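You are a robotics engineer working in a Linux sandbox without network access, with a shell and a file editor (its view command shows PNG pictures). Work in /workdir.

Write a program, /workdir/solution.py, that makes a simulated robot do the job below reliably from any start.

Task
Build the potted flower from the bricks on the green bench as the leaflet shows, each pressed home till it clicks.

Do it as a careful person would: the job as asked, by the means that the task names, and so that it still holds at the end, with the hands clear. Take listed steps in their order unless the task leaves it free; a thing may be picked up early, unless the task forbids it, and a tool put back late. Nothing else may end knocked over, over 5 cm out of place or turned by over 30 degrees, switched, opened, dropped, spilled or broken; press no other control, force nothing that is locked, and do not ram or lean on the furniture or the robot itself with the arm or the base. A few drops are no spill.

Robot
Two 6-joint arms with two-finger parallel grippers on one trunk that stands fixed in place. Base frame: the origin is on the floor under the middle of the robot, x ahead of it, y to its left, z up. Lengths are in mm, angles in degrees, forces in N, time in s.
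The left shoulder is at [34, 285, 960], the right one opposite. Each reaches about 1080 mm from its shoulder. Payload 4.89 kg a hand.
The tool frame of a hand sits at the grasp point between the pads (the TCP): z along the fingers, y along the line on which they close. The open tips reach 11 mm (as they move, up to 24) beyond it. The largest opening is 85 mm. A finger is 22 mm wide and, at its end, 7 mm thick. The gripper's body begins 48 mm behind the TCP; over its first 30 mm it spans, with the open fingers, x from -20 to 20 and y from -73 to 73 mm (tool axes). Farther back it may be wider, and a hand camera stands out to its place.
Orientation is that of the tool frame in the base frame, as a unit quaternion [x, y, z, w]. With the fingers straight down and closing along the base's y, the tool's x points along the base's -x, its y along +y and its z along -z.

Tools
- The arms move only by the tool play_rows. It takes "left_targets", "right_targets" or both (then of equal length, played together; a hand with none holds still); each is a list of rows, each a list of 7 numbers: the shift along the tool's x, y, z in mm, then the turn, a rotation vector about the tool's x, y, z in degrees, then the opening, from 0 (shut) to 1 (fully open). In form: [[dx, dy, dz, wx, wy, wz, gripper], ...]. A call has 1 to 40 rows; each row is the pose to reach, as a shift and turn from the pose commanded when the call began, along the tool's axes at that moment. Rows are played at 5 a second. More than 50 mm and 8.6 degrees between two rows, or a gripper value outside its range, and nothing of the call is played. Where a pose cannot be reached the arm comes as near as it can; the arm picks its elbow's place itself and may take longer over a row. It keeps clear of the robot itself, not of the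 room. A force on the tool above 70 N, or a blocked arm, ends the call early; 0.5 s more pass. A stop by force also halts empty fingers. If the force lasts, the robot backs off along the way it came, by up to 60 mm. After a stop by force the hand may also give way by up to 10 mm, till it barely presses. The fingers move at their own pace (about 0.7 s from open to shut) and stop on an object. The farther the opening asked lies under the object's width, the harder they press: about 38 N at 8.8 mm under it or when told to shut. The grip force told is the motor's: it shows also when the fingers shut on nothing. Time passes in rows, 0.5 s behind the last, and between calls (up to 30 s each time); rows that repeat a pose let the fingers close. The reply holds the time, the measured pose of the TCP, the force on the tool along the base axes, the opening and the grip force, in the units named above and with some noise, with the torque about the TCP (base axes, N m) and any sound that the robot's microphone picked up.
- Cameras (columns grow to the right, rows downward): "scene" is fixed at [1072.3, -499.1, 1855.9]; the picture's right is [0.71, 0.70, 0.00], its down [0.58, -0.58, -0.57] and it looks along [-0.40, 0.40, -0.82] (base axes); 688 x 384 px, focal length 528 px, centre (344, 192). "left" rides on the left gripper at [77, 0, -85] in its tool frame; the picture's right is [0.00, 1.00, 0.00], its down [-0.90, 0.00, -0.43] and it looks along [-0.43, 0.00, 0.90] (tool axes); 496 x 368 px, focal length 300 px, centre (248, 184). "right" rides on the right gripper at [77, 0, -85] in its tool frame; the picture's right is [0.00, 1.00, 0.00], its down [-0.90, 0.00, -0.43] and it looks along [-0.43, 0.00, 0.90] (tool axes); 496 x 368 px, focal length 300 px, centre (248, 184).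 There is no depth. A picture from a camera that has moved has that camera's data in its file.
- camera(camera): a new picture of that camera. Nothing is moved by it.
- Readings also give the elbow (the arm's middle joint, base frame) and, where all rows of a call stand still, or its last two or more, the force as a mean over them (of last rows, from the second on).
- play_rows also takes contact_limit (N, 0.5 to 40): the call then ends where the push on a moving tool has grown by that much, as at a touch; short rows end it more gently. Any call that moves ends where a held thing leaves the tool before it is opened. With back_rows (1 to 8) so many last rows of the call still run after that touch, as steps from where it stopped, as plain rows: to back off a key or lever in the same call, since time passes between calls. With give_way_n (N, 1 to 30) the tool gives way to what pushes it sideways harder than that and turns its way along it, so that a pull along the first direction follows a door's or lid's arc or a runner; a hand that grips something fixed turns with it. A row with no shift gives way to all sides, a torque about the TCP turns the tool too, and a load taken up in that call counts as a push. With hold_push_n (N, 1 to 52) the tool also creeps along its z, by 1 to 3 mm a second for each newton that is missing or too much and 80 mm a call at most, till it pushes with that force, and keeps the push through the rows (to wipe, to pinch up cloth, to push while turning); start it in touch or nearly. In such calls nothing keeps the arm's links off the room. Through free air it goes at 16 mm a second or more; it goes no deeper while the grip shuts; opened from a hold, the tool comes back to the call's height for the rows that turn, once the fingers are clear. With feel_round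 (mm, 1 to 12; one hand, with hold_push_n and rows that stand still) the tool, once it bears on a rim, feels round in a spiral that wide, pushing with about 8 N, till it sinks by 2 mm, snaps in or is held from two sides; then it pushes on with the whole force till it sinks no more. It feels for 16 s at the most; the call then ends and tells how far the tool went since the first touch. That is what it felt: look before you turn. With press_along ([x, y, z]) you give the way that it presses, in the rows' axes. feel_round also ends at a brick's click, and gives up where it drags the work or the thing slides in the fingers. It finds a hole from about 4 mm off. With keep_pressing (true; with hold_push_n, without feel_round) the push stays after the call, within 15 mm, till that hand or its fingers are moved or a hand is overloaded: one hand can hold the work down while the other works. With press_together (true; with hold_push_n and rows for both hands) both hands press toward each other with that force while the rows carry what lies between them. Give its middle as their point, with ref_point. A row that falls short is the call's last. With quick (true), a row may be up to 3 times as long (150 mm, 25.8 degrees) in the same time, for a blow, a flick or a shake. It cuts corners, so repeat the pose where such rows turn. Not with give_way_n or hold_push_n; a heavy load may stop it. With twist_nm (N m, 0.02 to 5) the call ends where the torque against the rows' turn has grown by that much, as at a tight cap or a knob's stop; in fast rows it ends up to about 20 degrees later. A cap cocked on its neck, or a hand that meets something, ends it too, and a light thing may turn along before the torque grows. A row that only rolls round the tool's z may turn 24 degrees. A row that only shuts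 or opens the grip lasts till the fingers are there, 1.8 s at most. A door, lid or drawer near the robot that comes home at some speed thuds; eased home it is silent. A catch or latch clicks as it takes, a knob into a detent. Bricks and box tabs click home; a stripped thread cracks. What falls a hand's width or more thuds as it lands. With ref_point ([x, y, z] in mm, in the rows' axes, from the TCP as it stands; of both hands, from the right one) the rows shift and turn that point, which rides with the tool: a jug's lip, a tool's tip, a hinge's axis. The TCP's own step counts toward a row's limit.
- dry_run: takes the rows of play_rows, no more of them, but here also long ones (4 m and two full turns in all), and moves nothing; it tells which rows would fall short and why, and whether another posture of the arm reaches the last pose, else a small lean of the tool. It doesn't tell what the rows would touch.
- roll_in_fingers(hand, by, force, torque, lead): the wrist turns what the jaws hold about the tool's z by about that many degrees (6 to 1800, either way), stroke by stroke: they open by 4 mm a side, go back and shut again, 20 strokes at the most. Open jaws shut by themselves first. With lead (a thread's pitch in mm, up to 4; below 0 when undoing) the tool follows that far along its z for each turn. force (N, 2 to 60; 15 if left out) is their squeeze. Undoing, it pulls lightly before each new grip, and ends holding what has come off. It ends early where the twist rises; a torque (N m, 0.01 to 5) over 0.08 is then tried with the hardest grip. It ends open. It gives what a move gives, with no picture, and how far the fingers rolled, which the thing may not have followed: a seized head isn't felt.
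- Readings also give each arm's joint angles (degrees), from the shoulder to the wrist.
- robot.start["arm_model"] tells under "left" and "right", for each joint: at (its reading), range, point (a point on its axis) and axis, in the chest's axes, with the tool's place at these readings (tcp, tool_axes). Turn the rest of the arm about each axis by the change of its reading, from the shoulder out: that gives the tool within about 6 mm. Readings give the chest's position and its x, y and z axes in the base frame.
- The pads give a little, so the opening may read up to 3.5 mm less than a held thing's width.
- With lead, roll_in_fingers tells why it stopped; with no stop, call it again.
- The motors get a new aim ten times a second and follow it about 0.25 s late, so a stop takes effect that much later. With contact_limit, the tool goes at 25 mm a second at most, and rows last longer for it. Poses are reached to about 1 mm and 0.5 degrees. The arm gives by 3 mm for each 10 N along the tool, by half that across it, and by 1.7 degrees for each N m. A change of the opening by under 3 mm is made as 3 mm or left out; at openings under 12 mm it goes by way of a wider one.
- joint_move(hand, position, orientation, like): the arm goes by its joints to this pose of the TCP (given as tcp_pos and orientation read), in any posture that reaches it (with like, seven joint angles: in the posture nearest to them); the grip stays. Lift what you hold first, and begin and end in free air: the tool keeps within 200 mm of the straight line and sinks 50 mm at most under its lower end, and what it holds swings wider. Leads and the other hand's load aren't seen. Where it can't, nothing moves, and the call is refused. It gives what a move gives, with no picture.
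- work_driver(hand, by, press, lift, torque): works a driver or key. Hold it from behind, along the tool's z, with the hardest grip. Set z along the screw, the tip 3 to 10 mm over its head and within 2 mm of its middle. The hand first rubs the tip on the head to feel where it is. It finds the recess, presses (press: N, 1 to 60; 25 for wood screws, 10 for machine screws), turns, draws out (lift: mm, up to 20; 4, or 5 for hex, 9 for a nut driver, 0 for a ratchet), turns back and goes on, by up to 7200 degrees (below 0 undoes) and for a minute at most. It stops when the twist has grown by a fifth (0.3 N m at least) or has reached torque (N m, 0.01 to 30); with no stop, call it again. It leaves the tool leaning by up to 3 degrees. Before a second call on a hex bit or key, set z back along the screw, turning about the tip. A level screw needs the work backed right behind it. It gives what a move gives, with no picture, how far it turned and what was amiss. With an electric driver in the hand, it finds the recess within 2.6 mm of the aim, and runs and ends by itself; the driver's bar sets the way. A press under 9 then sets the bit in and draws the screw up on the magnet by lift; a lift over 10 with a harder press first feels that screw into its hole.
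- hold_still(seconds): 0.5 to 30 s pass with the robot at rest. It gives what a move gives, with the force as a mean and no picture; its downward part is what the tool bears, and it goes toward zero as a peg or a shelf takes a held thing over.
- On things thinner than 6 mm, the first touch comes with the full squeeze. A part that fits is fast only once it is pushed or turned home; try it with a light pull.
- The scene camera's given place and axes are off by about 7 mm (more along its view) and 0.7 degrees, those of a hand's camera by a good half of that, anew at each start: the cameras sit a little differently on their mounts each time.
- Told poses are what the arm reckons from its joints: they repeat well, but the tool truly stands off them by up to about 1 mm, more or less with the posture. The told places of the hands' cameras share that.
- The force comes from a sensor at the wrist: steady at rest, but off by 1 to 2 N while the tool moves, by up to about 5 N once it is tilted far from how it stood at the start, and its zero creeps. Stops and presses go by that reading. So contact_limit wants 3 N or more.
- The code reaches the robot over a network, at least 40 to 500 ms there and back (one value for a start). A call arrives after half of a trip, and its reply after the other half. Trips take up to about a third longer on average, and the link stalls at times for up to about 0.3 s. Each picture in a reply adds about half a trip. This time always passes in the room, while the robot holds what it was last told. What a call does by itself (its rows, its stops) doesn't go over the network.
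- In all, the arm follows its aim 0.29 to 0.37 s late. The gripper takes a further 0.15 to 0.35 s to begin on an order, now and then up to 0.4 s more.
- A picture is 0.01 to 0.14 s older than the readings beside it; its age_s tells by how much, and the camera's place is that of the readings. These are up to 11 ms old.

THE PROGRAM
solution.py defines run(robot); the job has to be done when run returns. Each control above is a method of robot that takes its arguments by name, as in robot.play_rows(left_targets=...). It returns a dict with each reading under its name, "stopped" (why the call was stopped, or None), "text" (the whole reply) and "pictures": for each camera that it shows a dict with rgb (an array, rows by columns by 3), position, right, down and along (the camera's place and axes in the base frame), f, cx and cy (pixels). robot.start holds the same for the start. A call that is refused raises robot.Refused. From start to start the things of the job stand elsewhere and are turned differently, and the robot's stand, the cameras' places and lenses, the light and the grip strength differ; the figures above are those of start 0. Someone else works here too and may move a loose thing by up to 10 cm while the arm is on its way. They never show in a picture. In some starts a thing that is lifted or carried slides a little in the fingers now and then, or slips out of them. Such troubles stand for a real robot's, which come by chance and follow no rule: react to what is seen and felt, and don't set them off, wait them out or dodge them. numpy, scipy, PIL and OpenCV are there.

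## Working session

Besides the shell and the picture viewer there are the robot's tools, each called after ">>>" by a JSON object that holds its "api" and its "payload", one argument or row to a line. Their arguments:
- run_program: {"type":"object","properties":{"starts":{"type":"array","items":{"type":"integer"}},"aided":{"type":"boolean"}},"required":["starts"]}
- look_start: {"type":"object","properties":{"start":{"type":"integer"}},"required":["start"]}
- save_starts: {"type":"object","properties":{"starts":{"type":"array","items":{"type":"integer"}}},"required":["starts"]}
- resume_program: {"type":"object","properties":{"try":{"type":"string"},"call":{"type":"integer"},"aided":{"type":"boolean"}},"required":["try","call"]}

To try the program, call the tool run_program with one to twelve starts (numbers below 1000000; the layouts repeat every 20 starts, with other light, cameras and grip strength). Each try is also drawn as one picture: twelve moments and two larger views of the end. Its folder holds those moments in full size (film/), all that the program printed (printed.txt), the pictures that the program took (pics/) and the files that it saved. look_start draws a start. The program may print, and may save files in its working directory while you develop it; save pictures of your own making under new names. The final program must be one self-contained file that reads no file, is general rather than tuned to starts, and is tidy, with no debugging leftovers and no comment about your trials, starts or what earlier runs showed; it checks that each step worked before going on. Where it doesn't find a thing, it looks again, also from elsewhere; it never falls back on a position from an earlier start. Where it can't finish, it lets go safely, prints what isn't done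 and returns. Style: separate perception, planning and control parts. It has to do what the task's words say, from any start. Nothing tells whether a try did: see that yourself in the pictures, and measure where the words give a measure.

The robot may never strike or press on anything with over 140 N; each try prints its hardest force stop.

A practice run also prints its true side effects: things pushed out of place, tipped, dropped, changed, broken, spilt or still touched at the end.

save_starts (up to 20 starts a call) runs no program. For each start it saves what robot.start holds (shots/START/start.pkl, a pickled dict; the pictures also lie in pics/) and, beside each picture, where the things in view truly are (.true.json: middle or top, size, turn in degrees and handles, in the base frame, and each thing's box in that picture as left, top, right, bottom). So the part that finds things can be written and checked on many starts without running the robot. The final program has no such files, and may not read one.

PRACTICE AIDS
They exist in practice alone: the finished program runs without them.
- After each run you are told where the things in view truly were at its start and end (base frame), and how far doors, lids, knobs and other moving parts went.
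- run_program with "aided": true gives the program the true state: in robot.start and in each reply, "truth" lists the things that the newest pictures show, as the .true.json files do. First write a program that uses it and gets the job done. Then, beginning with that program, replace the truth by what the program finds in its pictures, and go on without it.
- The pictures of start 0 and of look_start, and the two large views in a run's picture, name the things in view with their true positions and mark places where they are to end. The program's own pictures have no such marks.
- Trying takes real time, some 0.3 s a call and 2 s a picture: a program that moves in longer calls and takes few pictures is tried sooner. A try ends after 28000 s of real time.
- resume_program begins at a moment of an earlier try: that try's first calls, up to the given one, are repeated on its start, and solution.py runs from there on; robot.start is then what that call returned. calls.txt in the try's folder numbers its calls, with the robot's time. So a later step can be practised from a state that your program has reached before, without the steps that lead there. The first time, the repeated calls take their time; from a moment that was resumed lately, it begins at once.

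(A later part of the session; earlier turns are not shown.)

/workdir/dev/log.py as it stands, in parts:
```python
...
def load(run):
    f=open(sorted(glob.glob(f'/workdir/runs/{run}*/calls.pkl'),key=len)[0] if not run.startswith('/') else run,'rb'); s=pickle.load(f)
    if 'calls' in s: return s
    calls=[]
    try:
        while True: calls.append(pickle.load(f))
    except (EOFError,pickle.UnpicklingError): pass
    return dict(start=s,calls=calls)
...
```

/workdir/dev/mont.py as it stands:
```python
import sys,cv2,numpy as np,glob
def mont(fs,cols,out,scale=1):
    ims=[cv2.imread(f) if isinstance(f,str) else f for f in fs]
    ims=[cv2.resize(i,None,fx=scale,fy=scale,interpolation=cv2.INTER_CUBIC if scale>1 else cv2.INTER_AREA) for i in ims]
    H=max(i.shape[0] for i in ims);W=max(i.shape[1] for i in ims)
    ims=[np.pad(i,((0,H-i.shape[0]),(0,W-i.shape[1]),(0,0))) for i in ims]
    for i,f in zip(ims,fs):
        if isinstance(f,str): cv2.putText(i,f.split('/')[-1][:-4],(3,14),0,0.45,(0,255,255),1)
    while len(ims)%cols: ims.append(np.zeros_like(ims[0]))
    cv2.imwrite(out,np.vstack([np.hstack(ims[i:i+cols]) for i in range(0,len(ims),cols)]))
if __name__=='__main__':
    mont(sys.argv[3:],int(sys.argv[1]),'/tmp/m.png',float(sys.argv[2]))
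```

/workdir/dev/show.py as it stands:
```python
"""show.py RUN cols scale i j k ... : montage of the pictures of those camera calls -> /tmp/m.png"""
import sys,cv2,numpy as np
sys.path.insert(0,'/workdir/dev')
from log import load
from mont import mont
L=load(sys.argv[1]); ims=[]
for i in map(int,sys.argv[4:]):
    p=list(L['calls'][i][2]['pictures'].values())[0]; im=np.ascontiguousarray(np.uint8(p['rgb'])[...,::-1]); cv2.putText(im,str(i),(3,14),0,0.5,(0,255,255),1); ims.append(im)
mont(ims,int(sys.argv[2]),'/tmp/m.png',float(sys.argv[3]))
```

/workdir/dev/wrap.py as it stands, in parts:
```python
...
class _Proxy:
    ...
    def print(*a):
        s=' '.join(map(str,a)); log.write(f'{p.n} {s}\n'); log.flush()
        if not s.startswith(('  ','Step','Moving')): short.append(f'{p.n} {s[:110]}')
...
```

>>> {"api": "run_program", "payload": {
  "starts": [0,2,19,1,5,13],
  "aided": true
}}

```text
start 0: the program ran to its end; ended at 809 s after 385 calls; force stops 0; side effects: none; picture: runs/012_start0/film.png
truly, at the start (base frame, mm): blue base plate middle [598.0, -29.0, 745.0], turned 171.0 degrees; orange two-by-four brick middle [569.0, 161.0, 752.0], turned -108.0 degrees; orange two-by-four brick middle [248.0, 155.0, 752.0], turned -85.0 degrees; orange two-by-four brick middle [636.0, 95.0, 752.0], turned 97.0 degrees; orange two-by-four brick middle [468.0, -115.0, 752.0], turned 131.0 degrees; black two-by-four building plate middle [650.0, -147.0, 745.0], turned 79.0 degrees; green two-by-two brick middle [358.0, -36.0, 752.0], turned 169.0 degrees; green two-by-six building plate middle [320.0, 111.0, 745.0], turned 61.0 degrees; green two-by-two brick middle [485.0, 57.0, 752.0], turned -179.0 degrees; red two-by-four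 brick middle [739.0, -33.0, 752.0], turned -75.0 degrees; yellow two-by-two brick middle [464.0, 0.0, 752.0], turned -8.0 degrees; red two-by-two brick middle [404.0, 107.0, 752.0], turned 178.0 degrees; red two-by-two brick middle [773.0, 81.0, 752.0], turned -105.0 degrees; red two-by-four brick middle [707.0, 124.0, 752.0], turned 77.0 degrees; white two-by-two building tile middle [783.0, -138.0, 743.0], turned -135.0 degrees; brick leaflet middle [529.0, 321.0, 873.0], turned 0.0 degrees
truly, at the end (base frame, mm): blue base plate middle [602.0, -29.0, 745.0], turned 170.0 degrees; orange two-by-four brick middle [586.0, -26.0, 777.0], turned -100.0 degrees; orange two-by-four brick middle [599.0, -44.0, 758.0], turned 170.0 degrees; orange two-by-four brick middle [617.0, -31.0, 777.0], turned 80.0 degrees; orange two-by-four brick middle [605.0, -13.0, 758.0], turned 170.0 degrees; black two-by-four building plate middle [599.0, -44.0, 790.0], turned 170.0 degrees; green two-by-two brick middle [602.0, -28.0, 803.0], turned 170.0 degrees; green two-by-six building plate middle [602.0, -28.0, 816.0], turned -10.0 degrees; green two-by-two brick middle [602.0, -28.0, 829.0], turned 170.0 degrees; red two-by-four brick middle [603.0, -28.0, 886.0], turned 170.0 degrees; yellow two-by-two brick middle [602.0, -28.0, 867.0], turned -10.0 degrees; red two-by-two brick middle [571.0, -23.0, 867.0], turned 80.0 degrees; red two-by-two brick middle [634.0, -34.0, 867.0], turned 170.0 degrees; red two-by-four brick middle [602.0, -28.0, 848.0], turned -10.0 degrees; white two-by-two building tile middle [603.0, -28.0, 897.0], turned 170.0 degrees
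383 The potted flower is built.
1 notes, 385 calls, 68 pics, cpu 56s, real 1001s, rss 198MB

start 2: the program ran to its end; ended at 992 s after 494 calls; force stops 0; side effects: none; picture: runs/012_start2/film.png
truly, at the start (base frame, mm): blue base plate middle [627.0, 77.0, 745.0], turned -82.0 degrees; orange two-by-four brick middle [953.0, 219.0, 752.0], turned 71.0 degrees; orange two-by-four brick middle [421.0, -34.0, 752.0], turned -176.0 degrees; orange two-by-four brick middle [786.0, 39.0, 752.0], turned -49.0 degrees; orange two-by-four brick middle [779.0, -55.0, 752.0], turned -38.0 degrees; black two-by-four building plate middle [779.0, 217.0, 745.0], turned 73.0 degrees; black two-by-four building plate middle [588.0, 205.0, 745.0], turned -114.0 degrees; green two-by-two brick middle [519.0, 242.0, 752.0], turned -75.0 degrees; green two-by-six building plate middle [537.0, -12.0, 745.0], turned -93.0 degrees; green two-by-two brick middle [974.0, 134.0, 752.0], turned 12.0 degrees; red two-by-four brick middle [888.0, 68.0, 752.0], turned 166.0 degrees; yellow two-by-two brick middle [742.0, 129.0, 752.0], turned 111.0 degrees; red two-by-two brick middle [440.0, 112.0, 752.0], turned -73.0 degrees; red two-by-two brick middle [702.0, 212.0, 752.0], turned -30.0 degrees; red two-by-four brick middle [1050.0, -38.0, 752.0], turned -159.0 degrees; white two-by-two building tile middle [908.0, 128.0, 743.0], turned -86.0 degrees
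truly, at the end (base frame, mm): blue base plate middle [625.0, 74.0, 745.0], turned -82.0 degrees; orange two-by-four brick middle [627.0, 58.0, 758.0], turned 8.0 degrees; orange two-by-four brick middle [609.0, 72.0, 777.0], turned -82.0 degrees; orange two-by-four brick middle [623.0, 90.0, 758.0], turned 8.0 degrees; orange two-by-four brick middle [641.0, 76.0, 777.0], turned -82.0 degrees; black two-by-four building plate middle [627.0, 58.0, 790.0], turned -172.0 degrees; black two-by-four building plate middle [623.0, 90.0, 790.0], turned 8.0 degrees; green two-by-two brick middle [626.0, 74.0, 829.0], turned -82.0 degrees; green two-by-six building plate middle [625.0, 74.0, 816.0], turned -172.0 degrees; green two-by-two brick middle [625.0, 74.0, 803.0], turned -82.0 degrees; red two-by-four brick middle [626.0, 74.0, 848.0], turned -172.0 degrees; yellow two-by-two brick middle [626.0, 75.0, 867.0], turned 98.0 degrees; red two-by-two brick middle [658.0, 79.0, 867.0], turned -82.0 degrees; red two-by-two brick middle [594.0, 70.0, 867.0], turned -82.0 degrees; red two-by-four brick middle [626.0, 75.0, 886.0], turned -172.0 degrees; white two-by-two building tile middle [626.0, 75.0, 897.0], turned -82.0 degrees
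437 Trouble: there is no clear way to the next place.
492 The potted flower is built.
2 notes, 494 calls, 90 pics, cpu 65s, real 1218s, rss 201MB

start 19: the program ran to its end; ended at 1122 s after 454 calls; force stops 0; side effects: none; picture: runs/012_start19/film.png
truly, at the start (base frame, mm): blue base plate middle [704.0, 116.0, 745.0], turned 180.0 degrees; orange two-by-four brick middle [927.0, 319.0, 752.0], turned -163.0 degrees; orange two-by-four brick middle [356.0, -29.0, 752.0], turned -29.0 degrees; orange two-by-four brick middle [664.0, 228.0, 752.0], turned 13.0 degrees; orange two-by-four brick middle [392.0, 79.0, 752.0], turned -143.0 degrees; black two-by-four building plate middle [578.0, 198.0, 745.0], turned 25.0 degrees; black two-by-four building plate middle [666.0, -3.0, 745.0], turned 135.0 degrees; green two-by-two brick middle [558.0, 73.0, 752.0], turned 152.0 degrees; green two-by-six building plate middle [396.0, 188.0, 745.0], turned -99.0 degrees; green two-by-two brick middle [575.0, -34.0, 752.0], turned 57.0 degrees; red two-by-four brick middle [880.0, 48.0, 752.0], turned 27.0 degrees; yellow two-by-two brick middle [488.0, -19.0, 752.0], turned 28.0 degrees; red two-by-two brick middle [473.0, 91.0, 752.0], turned -177.0 degrees; red two-by-two brick middle [767.0, 31.0, 752.0], turned -75.0 degrees; red two-by-four brick middle [840.0, -48.0, 752.0], turned 108.0 degrees; white two-by-two building tile middle [833.0, 153.0, 743.0], turned -78.0 degrees
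truly, at the end (base frame, mm): blue base plate middle [771.0, 121.0, 745.0], turned 67.0 degrees; orange two-by-four brick middle [765.0, 106.0, 778.0], turned 157.0 degrees; orange two-by-four brick middle [356.0, -29.0, 752.0], turned -29.0 degrees; orange two-by-four brick middle [541.0, 16.0, 752.0], turned -18.0 degrees; orange two-by-four brick middle [756.0, 127.0, 758.0], turned 67.0 degrees; black two-by-four building plate middle [613.0, 245.0, 745.0], turned 45.0 degrees; black two-by-four building plate middle [666.0, -3.0, 745.0], turned 135.0 degrees; green two-by-two brick middle [546.0, 77.0, 752.0], turned 147.0 degrees; green two-by-six building plate middle [435.0, 211.0, 745.0], turned -101.0 degrees; green two-by-two brick middle [575.0, -34.0, 752.0], turned 57.0 degrees; red two-by-four brick middle [533.0, 173.0, 752.0], turned 40.0 degrees; yellow two-by-two brick middle [488.0, -19.0, 752.0], turned 28.0 degrees; red two-by-two brick middle [498.0, 100.0, 752.0], turned 167.0 degrees; red two-by-two brick middle [767.0, 31.0, 752.0], turned -75.0 degrees; red two-by-four brick middle [840.0, -48.0, 752.0], turned 108.0 degrees; white two-by-two building tile middle [765.0, -28.0, 743.0], turned -85.0 degrees
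429 Trouble: there is no clear way to the next place.
453 Trouble: there is no clear way to the next place.
454 Not finished: the orange 2x4 brick of step 2 could not be set in. Still to be set in: orange 2x4 brick (step 2
454 The arm could not be parked: there is no clear way to the next place.
13 notes, 454 calls, 172 pics, cpu 109s, real 1212s, rss 187MB

start 1: the program ran to its end; ended at 1078 s after 503 calls; force stops 0; side effects: none; picture: runs/012_start1/film.png
truly, at the start (base frame, mm): blue base plate middle [606.0, -26.0, 745.0], turned 2.0 degrees; orange two-by-four brick middle [661.0, 191.0, 752.0], turned -63.0 degrees; orange two-by-four brick middle [366.0, 16.0, 752.0], turned 173.0 degrees; orange two-by-four brick middle [481.0, 131.0, 752.0], turned -134.0 degrees; orange two-by-four brick middle [451.0, 31.0, 752.0], turned -90.0 degrees; black two-by-four building plate middle [855.0, 61.0, 745.0], turned -2.0 degrees; black two-by-four building plate middle [506.0, 235.0, 745.0], turned -52.0 degrees; green two-by-two brick middle [472.0, -39.0, 752.0], turned 49.0 degrees; green two-by-six building plate middle [341.0, 132.0, 745.0], turned 117.0 degrees; green two-by-two brick middle [723.0, 103.0, 752.0], turned 172.0 degrees; red two-by-four brick middle [782.0, 256.0, 752.0], turned -52.0 degrees; yellow two-by-two brick middle [728.0, 31.0, 752.0], turned 146.0 degrees; red two-by-two brick middle [671.0, 93.0, 752.0], turned -83.0 degrees; red two-by-two brick middle [874.0, 206.0, 752.0], turned 27.0 degrees; red two-by-four brick middle [949.0, 231.0, 752.0], turned 49.0 degrees; white two-by-two building tile middle [696.0, -54.0, 743.0], turned -62.0 degrees
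truly, at the end (base frame, mm): blue base plate middle [608.0, -29.0, 745.0], turned 2.0 degrees; orange two-by-four brick middle [607.0, -13.0, 758.0], turned 2.0 degrees; orange two-by-four brick middle [624.0, -28.0, 777.0], turned 92.0 degrees; orange two-by-four brick middle [609.0, -45.0, 758.0], turned -178.0 degrees; orange two-by-four brick middle [592.0, -29.0, 777.0], turned -88.0 degrees; black two-by-four building plate middle [609.0, -45.0, 790.0], turned 2.0 degrees; green two-by-two brick middle [608.0, -29.0, 803.0], turned 2.0 degrees; green two-by-six building plate middle [608.0, -29.0, 816.0], turned 2.0 degrees; green two-by-two brick middle [608.0, -29.0, 829.0], turned -178.0 degrees; red two-by-four brick middle [609.0, -29.0, 886.0], turned -178.0 degrees; yellow two-by-two brick middle [609.0, -29.0, 867.0], turned -178.0 degrees; red two-by-two brick middle [641.0, -27.0, 867.0], turned -88.0 degrees; red two-by-two brick middle [577.0, -30.0, 867.0], turned 2.0 degrees; red two-by-four brick middle [608.0, -29.0, 848.0], turned 2.0 degrees; white two-by-two building tile middle [609.0, -29.0, 897.0], turned -88.0 degrees
501 The potted flower is built.
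1 notes, 503 calls, 78 pics, cpu 52s, real 1283s, rss 199MB

start 5: the program ran to its end; ended at 891 s after 493 calls; force stops 0; side effects: none; picture: runs/012_start5/film.png
truly, at the start (base frame, mm): blue base plate middle [643.0, -93.0, 745.0], turned 73.0 degrees; orange two-by-four brick middle [641.0, 203.0, 752.0], turned 7.0 degrees; orange two-by-four brick middle [572.0, 20.0, 752.0], turned 40.0 degrees; orange two-by-four brick middle [858.0, -97.0, 752.0], turned 86.0 degrees; orange two-by-four brick middle [527.0, 207.0, 752.0], turned 1.0 degrees; black two-by-four building plate middle [762.0, -99.0, 745.0], turned -110.0 degrees; black two-by-four building plate middle [412.0, 148.0, 745.0], turned 51.0 degrees; green two-by-two brick middle [794.0, 111.0, 752.0], turned 21.0 degrees; green two-by-six building plate middle [616.0, 133.0, 745.0], turned -14.0 degrees; green two-by-two brick middle [951.0, -99.0, 752.0], turned 110.0 degrees; red two-by-four brick middle [855.0, -14.0, 752.0], turned 177.0 degrees; yellow two-by-two brick middle [483.0, 55.0, 752.0], turned -82.0 degrees; red two-by-two brick middle [408.0, 15.0, 752.0], turned 121.0 degrees; red two-by-two brick middle [723.0, 68.0, 752.0], turned -21.0 degrees; red two-by-four brick middle [918.0, 125.0, 752.0], turned 102.0 degrees; white two-by-two building tile middle [1003.0, 63.0, 743.0], turned 138.0 degrees
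truly, at the end (base frame, mm): blue base plate middle [649.0, -90.0, 745.0], turned 75.0 degrees; orange two-by-four brick middle [634.0, -86.0, 777.0], turned 75.0 degrees; orange two-by-four brick middle [645.0, -105.0, 758.0], turned -15.0 degrees; orange two-by-four brick middle [654.0, -74.0, 758.0], turned 165.0 degrees; orange two-by-four brick middle [665.0, -94.0, 777.0], turned -105.0 degrees; black two-by-four building plate middle [645.0, -105.0, 790.0], turned -15.0 degrees; black two-by-four building plate middle [654.0, -74.0, 790.0], turned -15.0 degrees; green two-by-two brick middle [650.0, -90.0, 828.0], turned -15.0 degrees; green two-by-six building plate middle [650.0, -90.0, 816.0], turned -15.0 degrees; green two-by-two brick middle [650.0, -90.0, 803.0], turned 165.0 degrees; red two-by-four brick middle [650.0, -90.0, 886.0], turned 165.0 degrees; yellow two-by-two brick middle [650.0, -90.0, 867.0], turned -105.0 degrees; red two-by-two brick middle [619.0, -82.0, 867.0], turned 75.0 degrees; red two-by-two brick middle [681.0, -98.0, 867.0], turned -105.0 degrees; red two-by-four brick middle [650.0, -90.0, 848.0], turned -15.0 degrees; white two-by-two building tile middle [650.0, -90.0, 897.0], turned 165.0 degrees
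324 Trouble: the red 2x4 brick does not go home.
492 The potted flower is built.
2 notes, 493 calls, 94 pics, cpu 74s, real 1121s, rss 199MB

start 13: the program ran to its end; ended at 775 s after 406 calls; force stops 0; side effects: none; picture: runs/012_start13/film.png
truly, at the start (base frame, mm): blue base plate middle [775.0, -50.0, 745.0], turned 12.0 degrees; orange two-by-four brick middle [836.0, 85.0, 752.0], turned 157.0 degrees; orange two-by-four brick middle [625.0, -169.0, 752.0], turned 20.0 degrees; orange two-by-four brick middle [837.0, -164.0, 752.0], turned -12.0 degrees; orange two-by-four brick middle [433.0, 148.0, 752.0], turned 82.0 degrees; black two-by-four building plate middle [1030.0, -165.0, 745.0], turned -161.0 degrees; black two-by-four building plate middle [585.0, -88.0, 745.0], turned 83.0 degrees; green two-by-two brick middle [649.0, 93.0, 752.0], turned 4.0 degrees; green two-by-six building plate middle [556.0, 71.0, 745.0], turned -52.0 degrees; green two-by-two brick middle [713.0, -152.0, 752.0], turned -28.0 degrees; red two-by-four brick middle [975.0, 120.0, 752.0], turned 178.0 degrees; yellow two-by-two brick middle [518.0, -205.0, 752.0], turned 100.0 degrees; red two-by-two brick middle [482.0, -123.0, 752.0], turned -40.0 degrees; red two-by-two brick middle [657.0, -8.0, 752.0], turned -42.0 degrees; red two-by-four brick middle [940.0, 32.0, 752.0], turned -175.0 degrees; white two-by-two building tile middle [709.0, 99.0, 743.0], turned 127.0 degrees
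truly, at the end (base frame, mm): blue base plate middle [774.0, -50.0, 745.0], turned 12.0 degrees; orange two-by-four brick middle [790.0, -46.0, 777.0], turned -78.0 degrees; orange two-by-four brick middle [777.0, -65.0, 758.0], turned 12.0 degrees; orange two-by-four brick middle [771.0, -34.0, 758.0], turned 12.0 degrees; orange two-by-four brick middle [758.0, -53.0, 777.0], turned 102.0 degrees; black two-by-four building plate middle [777.0, -65.0, 790.0], turned 12.0 degrees; black two-by-four building plate middle [771.0, -34.0, 790.0], turned -168.0 degrees; green two-by-two brick middle [774.0, -49.0, 803.0], turned 12.0 degrees; green two-by-six building plate middle [774.0, -49.0, 816.0], turned -168.0 degrees; green two-by-two brick middle [774.0, -49.0, 829.0], turned -78.0 degrees; red two-by-four brick middle [975.0, 120.0, 752.0], turned 178.0 degrees; yellow two-by-two brick middle [775.0, -49.0, 867.0], turned 102.0 degrees; red two-by-two brick middle [806.0, -43.0, 867.0], turned -78.0 degrees; red two-by-two brick middle [743.0, -56.0, 867.0], turned -78.0 degrees; red two-by-four brick middle [774.0, -49.0, 848.0], turned -168.0 degrees; white two-by-two building tile middle [709.0, 99.0, 743.0], turned 127.0 degrees
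397 Trouble: no red 2x4 brick can be taken.
400 Trouble: no red 2x4 brick can be taken.
403 Trouble: no red 2x4 brick can be taken.
404 Not finished: the red 2x4 brick of step 10 could not be set in. Still to be set in: red 2x4 brick (step 10), w
11 notes, 406 calls, 75 pics, cpu 76s, real 969s, rss 198MB
```

```bash
cd /workdir; for s in 19 13 2 5; do echo == $s; grep -v "^[0-9]* Step" runs/012_start$s/log.txt | cut -c1-170; done; for s in 0 1; do echo == $s; grep -v "^[0-9]* Step" runs/012_start$s/log.txt | cut -c1-170 | tr '\n' ';' | sed 's/  */ /g'; done
```

```text
== 19
26 Moving the white 2x2 tile to where it is easier to take.
26    right (15, 0, 0, 0) [834. 151. 743.] [-0. -0.  1.] [760. -30. 766.] [-175.   15.]
40 Moving the red 2x4 brick to where it is easier to take.
40    right (-15, 0, 0, 0) [880.  47. 749.] [-0.  0.  1.] [492. 161. 769.] [ 51. -15.]
52 Moving the green 2x6 plate to where it is easier to take.
52    right (15, 0, 0, 0) [397. 188. 743.] [-0.  0.  1.] [434. 205. 766.] [-101.   15.]
66 Moving the orange 2x4 brick to where it is easier to take.
66    left (25, -12, 0, 0) [928. 317. 749.] [ 0. -0.  1.] [539. 249. 762.] [-96.  25.]
94    no studs 16.7
121 Trouble: the plant cannot be made out.
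167 Moving the orange 2x4 brick to where it is easier to take.
167    right (0, 0, 0, 0) [665. 226. 749.] [-0. -0.  1.] [540.  15. 769.] [-18.   0.]
209 Moving the black 2x4 plate to where it is easier to take.
209    right (0, 0, 0, 0) [601. 202. 743.] [0. 0. 1.] [615. 240. 764.] [38. -0.]
255 Trouble: the orange 2x4 brick is not as it was.
308 Trouble: the right arm fell short of its goal.
310 Trouble: the right arm fell short of its goal.
336 Trouble: there is no clear way to the next place.
360 Trouble: there is no clear way to the next place.
371 Trouble: there is no clear way to the next place.
395 Trouble: there is no clear way to the next place.
418 Trouble: there is no clear way to the next place.
429 Trouble: there is no clear way to the next place.
453 Trouble: there is no clear way to the next place.
454 Not finished: the orange 2x4 brick of step 2 could not be set in. Still to be set in: orange 2x4 brick (step 2), orange 2x4 brick (step 2), orange 2x4 brick (step 3),
454 The arm could not be parked: there is no clear way to the next place.
== 13
35 Moving the orange 2x4 brick to where it is easier to take.
35    right (15, 0, 0, 0) [836.  85. 749.] [-0. -0.  1.] [769. 103. 763.] [-23.  15.]
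49 Moving the red 2x4 brick to where it is easier to take.
49    right (25, 0, 0, 0) [940.  32. 749.] [-0.  0.  1.] [ 801. -239.  767.] [-189.   25.]
65 Moving the black 2x4 plate to where it is easier to take.
65    right (-30, 0, 0, 0) [1030. -165.  742.] [ 0. -0.  1.] [ 903. -205.  766.] [-255.  -30.]
79 Moving the orange 2x4 brick to where it is easier to take.
79    right (0, 0, 0, 0) [ 838. -164.  749.] [0. 0. 1.] [525. -30. 769.] [-170.    0.]
110    first 3.4 end -2.1 [-2.1]
131    first 3.3 end -1.8 [0.2]
152    first 2.8 end -1.8 [-0.3]
173    first 3.1 end -2.8 [-3.1]
195    first 4.1 end -2.5 [-2.8]
218    first 3.3 end -7.5 [-7.5]
228    fingertips 0.3
247    first 2.5 end -0.2 [-0.2]
270    first 3.2 end -0.1 [0.2]
290    first 3.2 end 0.3 [0.2]
311    first 4.0 end 1.0 [1.]
330    first 3.1 end -0.3 [-0.4]
350    first 3.0 end 0.1 [0.]
370    first 1.6 end -0.8 [-0.7]
373 Trouble: no red 2x4 brick can be taken.
376 Trouble: no red 2x4 brick can be taken.
380 Trouble: no red 2x4 brick can be taken.
383 Trouble: no red 2x4 brick can be taken.
386 Trouble: no red 2x4 brick can be taken.
389 Trouble: no red 2x4 brick can be taken.
394 Trouble: no red 2x4 brick can be taken.
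397 Trouble: no red 2x4 brick can be taken.
400 Trouble: no red 2x4 brick can be taken.
403 Trouble: no red 2x4 brick can be taken.
404 Not finished: the red 2x4 brick of step 10 could not be set in. Still to be set in: red 2x4 brick (step 10), white 2x2 tile (step 11).
== 2
38 Moving the red 2x4 brick to where it is easier to take.
38    right (15, 0, 0, 0) [888.  68. 749.] [-0. -0.  1.] [840. -19. 764.] [-93.  15.]
50 Moving the orange 2x4 brick to where it is easier to take.
50    right (0, 0, 0, 0) [786.  40. 749.] [-0. -0.  1.] [780.  60. 770.] [-48.  -0.]
62 Moving the white 2x2 tile to where it is easier to take.
62    right (-30, 0, 0, 0) [908. 129. 743.] [-0.  0.  1.] [695. -60. 766.] [ -1. -30.]
76 Moving the orange 2x4 brick to where it is easier to take.
76    left (0, 0, 0, 0) [954. 220. 749.] [-0. -0.  1.] [495. 165. 770.] [53.  0.]
91 Moving the green 2x2 brick to where it is easier to take.
91    left (15, 0, 0, 0) [971. 139. 749.] [ 0. -0.  1.] [475.  46. 769.] [-193.   15.]
104 Moving the red 2x4 brick to where it is easier to take.
104    right (45, 12, 0, 0) [1050.  -37.  749.] [0. 0. 1.] [430. 226. 765.] [-109.   45.]
120 Moving the black 2x4 plate to where it is easier to take.
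120    right (15, 0, 0, 0) [779. 218. 743.] [0. 0. 1.] [465. 325. 766.] [-87.  15.]
151    first 3.7 end 0.5 [0.1]
172    first 3.6 end 0.2 [0.2]
194    first 4.3 end 3.4 []
207    fingertips 0.1
227    first 4.2 end -0.4 [-0.6]
250    first 3.3 end -3.2 [-3.3]
273    first 3.6 end -2.4 [-0.1 -2.6]
294    first 5.0 end 4.9 []
307    first 3.8 end 1.1 [1.]
329    first 3.3 end 0.6 [0.9]
350    first 2.7 end -0.4 [-0.3]
370    first 3.4 end 0.2 [0.3]
390    first 4.9 end 0.7 [0.7]
409    first 4.0 end 1.1 [1.1]
428    first 3.2 end 0.2 [0.2]
437 Trouble: there is no clear way to the next place.
463    first 4.0 end 0.4 [0.2]
466    unconfirmed True [0.58 1.   1.   0.56]
487    first 3.5 end 0.1 [0.5]
490    unconfirmed True [0.35 1.   1.   0.  ]
492 The potted flower is built.
== 5
40 Moving the white 2x2 tile to where it is easier to take.
40    right (45, 0, 0, 0) [1005.   63.  743.] [-0.  0.  1.] [803.  33. 765.] [-58.  45.]
55 Moving the red 2x4 brick to where it is easier to take.
55    right (-30, 0, 0, 0) [919. 126. 749.] [-0.  0.  1.] [713. 152. 762.] [-19. -30.]
68 Moving the green 2x2 brick to where it is easier to take.
68    right (-15, 0, 0, 0) [951. -98. 749.] [-0.  0.  1.] [775. -18. 769.] [ 30. -15.]
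87 Moving the green 2x2 brick to where it is easier to take.
87    right (-15, 0, 0, 0) [825. 156. 749.] [ 0. -0.  1.] [760. 103. 769.] [ 26. -15.]
119    first 2.9 end -0.9 [-1.]
140    first 3.3 end -2.2 [0.2]
161    first 3.7 end -0.0 [-0.2]
182    first 3.1 end -3.4 [-0.1]
206    first 2.9 end -3.0 [-3.]
229    first 4.4 end -2.8 [0.3]
249    first 3.3 end 0.1 [0.1]
270    first 2.6 end -0.1 [-0.1]
290    first 3.4 end 0.2 [0.2]
311    first 4.3 end 3.0 []
324    fingertips 4.1
324 Trouble: the red 2x4 brick does not go home.
342 Moving the red 2x4 brick to where it is easier to take.
342    right (0, 0, 0, 0) [643. -90. 849.] [ 0. -0.  1.] [510. -30. 770.] [-184.    0.]
373    first 4.0 end 0.9 [0.9]
394    first 4.3 end 0.4 [0.]
414    first 4.0 end 2.8 []
427    first 3.2 end 0.4 [0.4]
446    first 2.9 end -0.3 [-0.3]
467    first 4.8 end 0.5 [0.3]
489    first 4.2 end 0.0 [-0.1]
492 The potted flower is built.
== 0
42 Moving the orange 2x4 brick to where it is easier to take.;42 right (0, 0, -16, 0) [248. 156. 749.] [ 0. -0. 1.] [241. 119. 770.] [-265. 0.];73 first 3.6 end 0.7 [0.6];95 first 3.1 end -0.5 [-0.];116 first 4.7 end 0.5 [0.5];137 first 3.3 end -0.6 [-0.1];160 first 3.2 end -1.8 [-0.3];182 first 3.3 end -1.9 [-0.3];202 first 3.2 end 0.2 [0.2];222 first 2.9 end -0.3 [0.1];242 first 4.1 end 4.0 [];256 first 3.1 end 0.3 [0.1];277 first 3.9 end -0.1 [-0.2];297 first 3.0 end 0.1 [0.1];316 first 2.4 end 0.1 [0.1];335 first 2.2 end -0.7 [-0.7];356 first 3.2 end -0.3 [-0.4];378 first 3.7 end -0.1 [-0.2];381 unconfirmed True [0.42 1. 1. 0. ];383 The potted flower is built.;== 1
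27 Moving the white 2x2 tile to where it is easier to take.;27 right (0, 0, 0, 0) [698. -54. 743.] [-0. 0. 1.] [765. -45. 764.] [-245. -0.];41 Moving the black 2x4 plate to where it is easier to take.;41 right (15, 0, 0, 0) [856. 61. 743.] [ 0. -0. 1.] [810. 26. 761.] [-92. 15.];55 Moving the green 2x6 plate to where it is easier to take.;55 right (15, 0, 0, 0) [342. 132. 743.] [-0. 0. 1.] [362. 115. 766.] [-64. 15.];68 Moving the red 2x4 brick to where it is easier to take.;68 left (15, 0, 16, 0) [784. 255. 749.] [-0. -0. 1.] [609. 131. 769.] [-64. 15.];81 Moving the red 2x2 brick to where it is easier to take.;81 right (-30, 0, 0, 0) [878. 208. 749.] [-0. -0. 1.] [830. -33. 766.] [ 16. -30.];98 Moving the red 2x4 brick to where it is easier to take.;98 left (25, 0, 0, 0) [952. 233. 749.] [-0. -0. 1.] [586. 216. 767.] [-80. 25.];135 first 3.7 end -2.1 [0.3];156 first 4.4 end -2.3 [];169 fingertips -0.2;189 first 4.7 end 0.7 [];204 first 3.3 end 1.2 [];217 fingertips -0.1;237 first 3.2 end -8.8 [-9.2];241 fingertips -0.3;263 first 3.0 end -9.6 [];273 fingertips 0.2;296 first 4.0 end -10.1 [];306 fingertips 0.3;325 first 4.4 end 3.7 [];338 fingertips 0.1;360 first 3.2 end 0.0 [0.1];380 first 2.4 end -1.1 [-1.];401 first 3.6 end 0.7 [0.6];420 first 2.9 end -0.1 [-0.];439 first 3.8 end 1.1 [1.1];458 first 2.0 end -0.1 [0.1];478 first 4.5 end -2.7 [-2.9];498 first 3.7 end 0.1 [-0.];501 The potted flower is built.;
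```

```bash
cd /workdir; python3 dev/log.py 012_start19 76 104 | cut -c1-190; python3 dev/show.py 012_start19 3 1 83 90 95 97 99 101;  python3 -c "
import sys; sys.path.insert(0,'dev')
from log import *
L=load('012_start19')
for i,c in enumerate(L['calls'][:130]):
    r=c[2]
    if c[0]=='camera' and i>70: print(i,[(t['name'][:8],t['centre'],t['yaw'],t['tilt']) for t in r.get('truth',[]) if 'blue' in t['name'] or 'orange' in t['name']])
" | cut -c1-260
```

```text
76 camera left
77 t206 play l n15 g0 {'contact_limit': 5.0} p[538.5 248.  763.5] (-97, 25) F[ 0.  -0.8  1.4] w67.2  stopped in row 13 (left hand): the force on the tool changed by as muc
78 t208 play l n3 g80  p[538.5 248.  763.5] (-97, 25) F[-0.2 -0.5  1. ] w80.0  
79 t210 play l n6 g80  p[538.8 248.6 818.2] (-97, 25) F[-0.3 -1.1  1.1] w80.0  
80 camera left
81 t218 play l n33 g80  p[ 327.4  696.4 1304.1] (61, 2) F[ 0.2 -0.1 -0.5] w80.0  
82 t220 play l n4 g80  p[ 317.3  727.3 1320.1] (70, 0) F[-0.1 -0.4 -0.4] w80.0  
83 t228 play r n37 g44  p[392.1  77.5 824.2] (37, 0) F[-0.1  0.3  0.6] w44.0  
84 camera right
85 t231 play r n5 g44  p[392.1  78.8 793.5] (37, 0) F[ 0.1 -0.4  0.8] w44.0  
86 t234 play r n10 g44 {'contact_limit': 5.0} p[392.4  78.2 769.2] (37, 0) F[ 0.3 -0.5  1.1] w44.0  
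87 t236 play r n3 g0  p[392.3  78.2 769.2] (37, 0) F[ 0.2 -0.5  0.9] w31.6  
88 t238 play r n5 g0  p[392.2  78.  799.6] (37, 0) F[0.7 0.  0.2] w31.6  
89 t242 play r n13 g0  p[705.5  97.9 806.7] (0, 0) F[-0.4 -0.6  1.2] w31.6  
90 camera right
91 t244 play r n3 g0  p[705.2  99.9 792.3] (-1, 0) F[ 0.4 -0.3  6.6] w25.2  
92 t246 play r n3 g0  p[705.1  99.8 792.3] (-1, 0) F[ 0.6  0.7 11.5] w25.2  
93 t247 play r n5 g0 {'contact_limit': 5.0} p[705.   99.8 792.1] (0, 0) F[1.2 0.8 0.6] w25.2  stopped in row 3 (right hand): the force on the tool changed by as muc
94 t249 play r n3 g0  p[704.1  99.4 805.4] (0, 0) F[-0.5 -0.5 -0.6] w25.2  
95 t250 play r n3 g0  p[704.9  98.6 805.1] (0, 0) F[ 0.  -0.2  0.2] w25.2  
96 camera right
97 t256 play r n13 g0  p[ 600.7  122.  1020. ] (74, 0) F[ 0.2 -0.3  0.6] w25.2  
98 camera right
99 t260 play r n11 g0  p[ 599.8  120.2 1019.2] (15, 0) F[ 0.1 -0.2 -0.2] w25.2  
100 camera right
101 t264 play r n9 g0  p[ 375.3  195.4 1019.8] (-27, 0) F[ 0.  -0.4 -0.2] w25.2  
102 camera right
103 t270 play r n18 g0  p[ 524.5  269.6 1019.6] (26, 0) F[ 0.1 -1.1 -0.5] w25.2  
76 [('blue bas', [704.0, 116.0, 745.0], 180.0, 0), ('orange t', [540.0, 259.0, 779.0], -176.0, 0), ('orange t', [356.0, -29.0, 752.0], -29.0, 0), ('orange t', [664.0, 228.0, 752.0], 13.0, 0), ('orange t', [392.0, 79.0, 752.0], -143.0, 0)]
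80 [('blue bas', [704.0, 116.0, 745.0], 180.0, 0), ('orange t', [539.0, 258.0, 752.0], -177.0, 0), ('orange t', [356.0, -29.0, 752.0], -29.0, 0), ('orange t', [664.0, 228.0, 752.0], 13.0, 0), ('orange t', [392.0, 79.0, 752.0], -143.0, 0)]
84 [('blue bas', [704.0, 116.0, 745.0], 180.0, 0), ('orange t', [539.0, 258.0, 752.0], -177.0, 0), ('orange t', [356.0, -29.0, 752.0], -29.0, 0), ('orange t', [664.0, 228.0, 752.0], 13.0, 0), ('orange t', [392.0, 79.0, 752.0], -143.0, 0)]
90 [('blue bas', [704.0, 116.0, 745.0], 180.0, 0), ('orange t', [539.0, 258.0, 752.0], -177.0, 0), ('orange t', [356.0, -29.0, 752.0], -29.0, 0), ('orange t', [664.0, 228.0, 752.0], 13.0, 0), ('orange t', [705.0, 99.0, 789.0], 180.0, 0)]
96 [('blue bas', [704.0, 115.0, 758.0], 180.0, 0), ('orange t', [539.0, 258.0, 752.0], -177.0, 0), ('orange t', [356.0, -29.0, 752.0], -29.0, 0), ('orange t', [664.0, 228.0, 752.0], 13.0, 0), ('orange t', [704.0, 99.0, 774.0], 180.0, 0)]
98 [('blue bas', [585.0, 126.0, 973.0], -106.0, 1), ('orange t', [539.0, 258.0, 752.0], -177.0, 0), ('orange t', [356.0, -29.0, 752.0], -29.0, 0), ('orange t', [664.0, 228.0, 752.0], 13.0, 0), ('orange t', [600.0, 122.0, 989.0], -106.0, 1)]
100 [('blue bas', [595.0, 136.0, 972.0], -165.0, 0), ('orange t', [539.0, 258.0, 752.0], -177.0, 0), ('orange t', [356.0, -29.0, 752.0], -29.0, 0), ('orange t', [664.0, 228.0, 752.0], 13.0, 0), ('orange t', [599.0, 121.0, 988.0], -165.0, 0)]
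102 [('blue bas', [382.0, 210.0, 973.0], 153.0, 1), ('orange t', [539.0, 258.0, 752.0], -177.0, 0), ('orange t', [356.0, -29.0, 752.0], -29.0, 0), ('orange t', [664.0, 228.0, 752.0], 13.0, 0), ('orange t', [374.0, 196.0, 989.0], 153.0, 0)]
104 [('blue bas', [516.0, 285.0, 973.0], -154.0, 0), ('orange t', [539.0, 258.0, 752.0], -177.0, 0), ('orange t', [356.0, -29.0, 752.0], -29.0, 0), ('orange t', [664.0, 228.0, 752.0], 13.0, 0), ('orange t', [524.0, 270.0, 989.0], -154.0, 1)]
106 [('blue bas', [674.0, -13.0, 975.0], -178.0, 0), ('orange t', [539.0, 258.0, 752.0], -177.0, 0), ('orange t', [356.0, -29.0, 752.0], -29.0, 0), ('orange t', [664.0, 228.0, 752.0], 13.0, 0), ('orange t', [674.0, -29.0, 991.0], -178.0, 0)]
108 [('blue bas', [811.0, -21.0, 972.0], -123.0, 0), ('orange t', [539.0, 258.0, 752.0], -177.0, 0), ('orange t', [356.0, -29.0, 752.0], -29.0, 0), ('orange t', [664.0, 228.0, 752.0], 13.0, 0), ('orange t', [825.0, -30.0, 987.0], -123.0, 0)]
110 [('blue bas', [736.0, 37.0, 973.0], -56.0, 0), ('orange t', [539.0, 258.0, 752.0], -177.0, 0), ('orange t', [356.0, -29.0, 752.0], -29.0, 0), ('orange t', [664.0, 228.0, 752.0], 13.0, 0), ('orange t', [750.0, 46.0, 989.0], -56.0, 0)]
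112 [('blue bas', [588.0, 34.0, 972.0], -50.0, 0), ('orange t', [539.0, 258.0, 752.0], -177.0, 0), ('orange t', [356.0, -29.0, 752.0], -29.0, 0), ('orange t', [664.0, 228.0, 752.0], 13.0, 0), ('orange t', [600.0, 45.0, 987.0], -50.0, 0)]
114 [('blue bas', [587.0, -112.0, 972.0], -60.0, 0), ('orange t', [539.0, 258.0, 752.0], -177.0, 0), ('orange t', [356.0, -29.0, 752.0], -29.0, 0), ('orange t', [664.0, 228.0, 752.0], 13.0, 0), ('orange t', [601.0, -104.0, 988.0], -60.0, 0)]
116 [('blue bas', [434.0, 196.0, 972.0], -93.0, 0), ('orange t', [539.0, 258.0, 752.0], -177.0, 0), ('orange t', [356.0, -29.0, 752.0], -29.0, 0), ('orange t', [664.0, 228.0, 752.0], 13.0, 0), ('orange t', [450.0, 196.0, 988.0], -93.0, 0)]
118 [('blue bas', [443.0, 135.0, 973.0], -156.0, 0), ('orange t', [539.0, 258.0, 752.0], -177.0, 0), ('orange t', [356.0, -29.0, 752.0], -29.0, 0), ('orange t', [664.0, 228.0, 752.0], 13.0, 0), ('orange t', [450.0, 120.0, 988.0], -156.0, 0)]
120 [('blue bas', [610.0, 132.0, 972.0], 135.0, 0), ('orange t', [539.0, 258.0, 752.0], -177.0, 0), ('orange t', [356.0, -29.0, 752.0], -29.0, 0), ('orange t', [664.0, 228.0, 752.0], 13.0, 0), ('orange t', [599.0, 120.0, 988.0], 135.0, 0)]
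123 [('blue bas', [431.0, 43.0, 766.0], 141.0, 4), ('orange t', [539.0, 258.0, 752.0], -177.0, 0), ('orange t', [356.0, -29.0, 752.0], -29.0, 0), ('orange t', [664.0, 228.0, 752.0], 13.0, 0), ('orange t', [421.0, 31.0, 781.0], 141.0, 0)]
127 [('blue bas', [384.0, 136.0, 768.0], 150.0, 14), ('orange t', [539.0, 258.0, 752.0], -177.0, 0), ('orange t', [356.0, -29.0, 752.0], -29.0, 0), ('orange t', [664.0, 228.0, 752.0], 13.0, 0), ('orange t', [375.0, 121.0, 781.0], 150.0, 0)]Traceback (most recent call last):
  File "/workdir/dev/show.py", line 8, in <module>
    p=list(L['calls'][i][2]['pictures'].values())[0]; im=np.ascontiguousarray(np.uint8(p['rgb'])[...,::-1]); cv2.putText(im,str(i),(3,14),0,0.5,(0,255,255),1); ims.append(im)
      ~~~~~~~~~~~~~~~~~~~~~~~~~~~~~~~~~~~~~~~~~~~^^^
IndexError: list index out of range
```

```bash
cd /workdir; python3 dev/show.py 012_start19 3 1 84 90 96; python3 -c "
import sys; sys.path.insert(0,'dev')
from log import *
L=load('012_start19')
print(L['calls'][91][1]); print(L['calls'][91][2]['text'][-700:])
for i in (90,96): print([(t['name'][:8],t['foot_top_z']) for t in L['calls'][i][2]['truth'] if 'orange' in t['name'] or 'blue' in t['name']])
"
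```

```text
{'right_targets': [[0.8585, 1.3757, 17.5513, 0.254, 0.198, 0.0295, 0.0], [0.8585, 1.3757, 17.5513, 0.254, 0.198, 0.0295, 0.0], [0.8585, 1.3757, 17.5513, 0.254, 0.198, 0.0295, 0.0]]}
eft_mean force: [0.01, -0.42, -0.15]
left_torque: [0.06, 0.01, -0.01]
left_width: 80.0
left_grip_force: 0.0
left_joint angles: [-69.5, -9.5, 0.0, 71.7, 62.4, 90.1, 0.4]
left_elbow: [41.8, 352.1, 1379.0]
right_tcp_pos: [705.2, 99.9, 792.3]
right_orientation: [0.007, 1.0, 0.0, 0.0]
right_contact_force: [0.4, -0.3, 6.6]
right_mean force: [0.13, -0.6, 4.48]
right_torque: [-0.08, 0.13, 0.0]
right_width: 25.2
right_grip_force: 28.8
right_joint angles: [29.6, 57.4, 0.0, 55.9, 113.2, 90.0, 30.4]
right_elbow: [368.3, -237.0, 1188.9]
right joints allow a turn about the tool's z of: [140.0, -200.0]
chest position: [-0.2, 0.0, 960.1]
chest axes: [[1.0, 0.0, 0.0002], [0.0, 1.0, 0.0], [-0.0002, 0.0, 1.0]]
[('blue bas', [740.0, 751.0]), ('orange t', [740.0, 763.0]), ('orange t', [740.0, 763.0]), ('orange t', [740.0, 763.0]), ('orange t', [778.0, 801.0])]
[('blue bas', [753.0, 764.0]), ('orange t', [740.0, 763.0]), ('orange t', [740.0, 763.0]), ('orange t', [740.0, 763.0]), ('orange t', [762.0, 786.0])]
```

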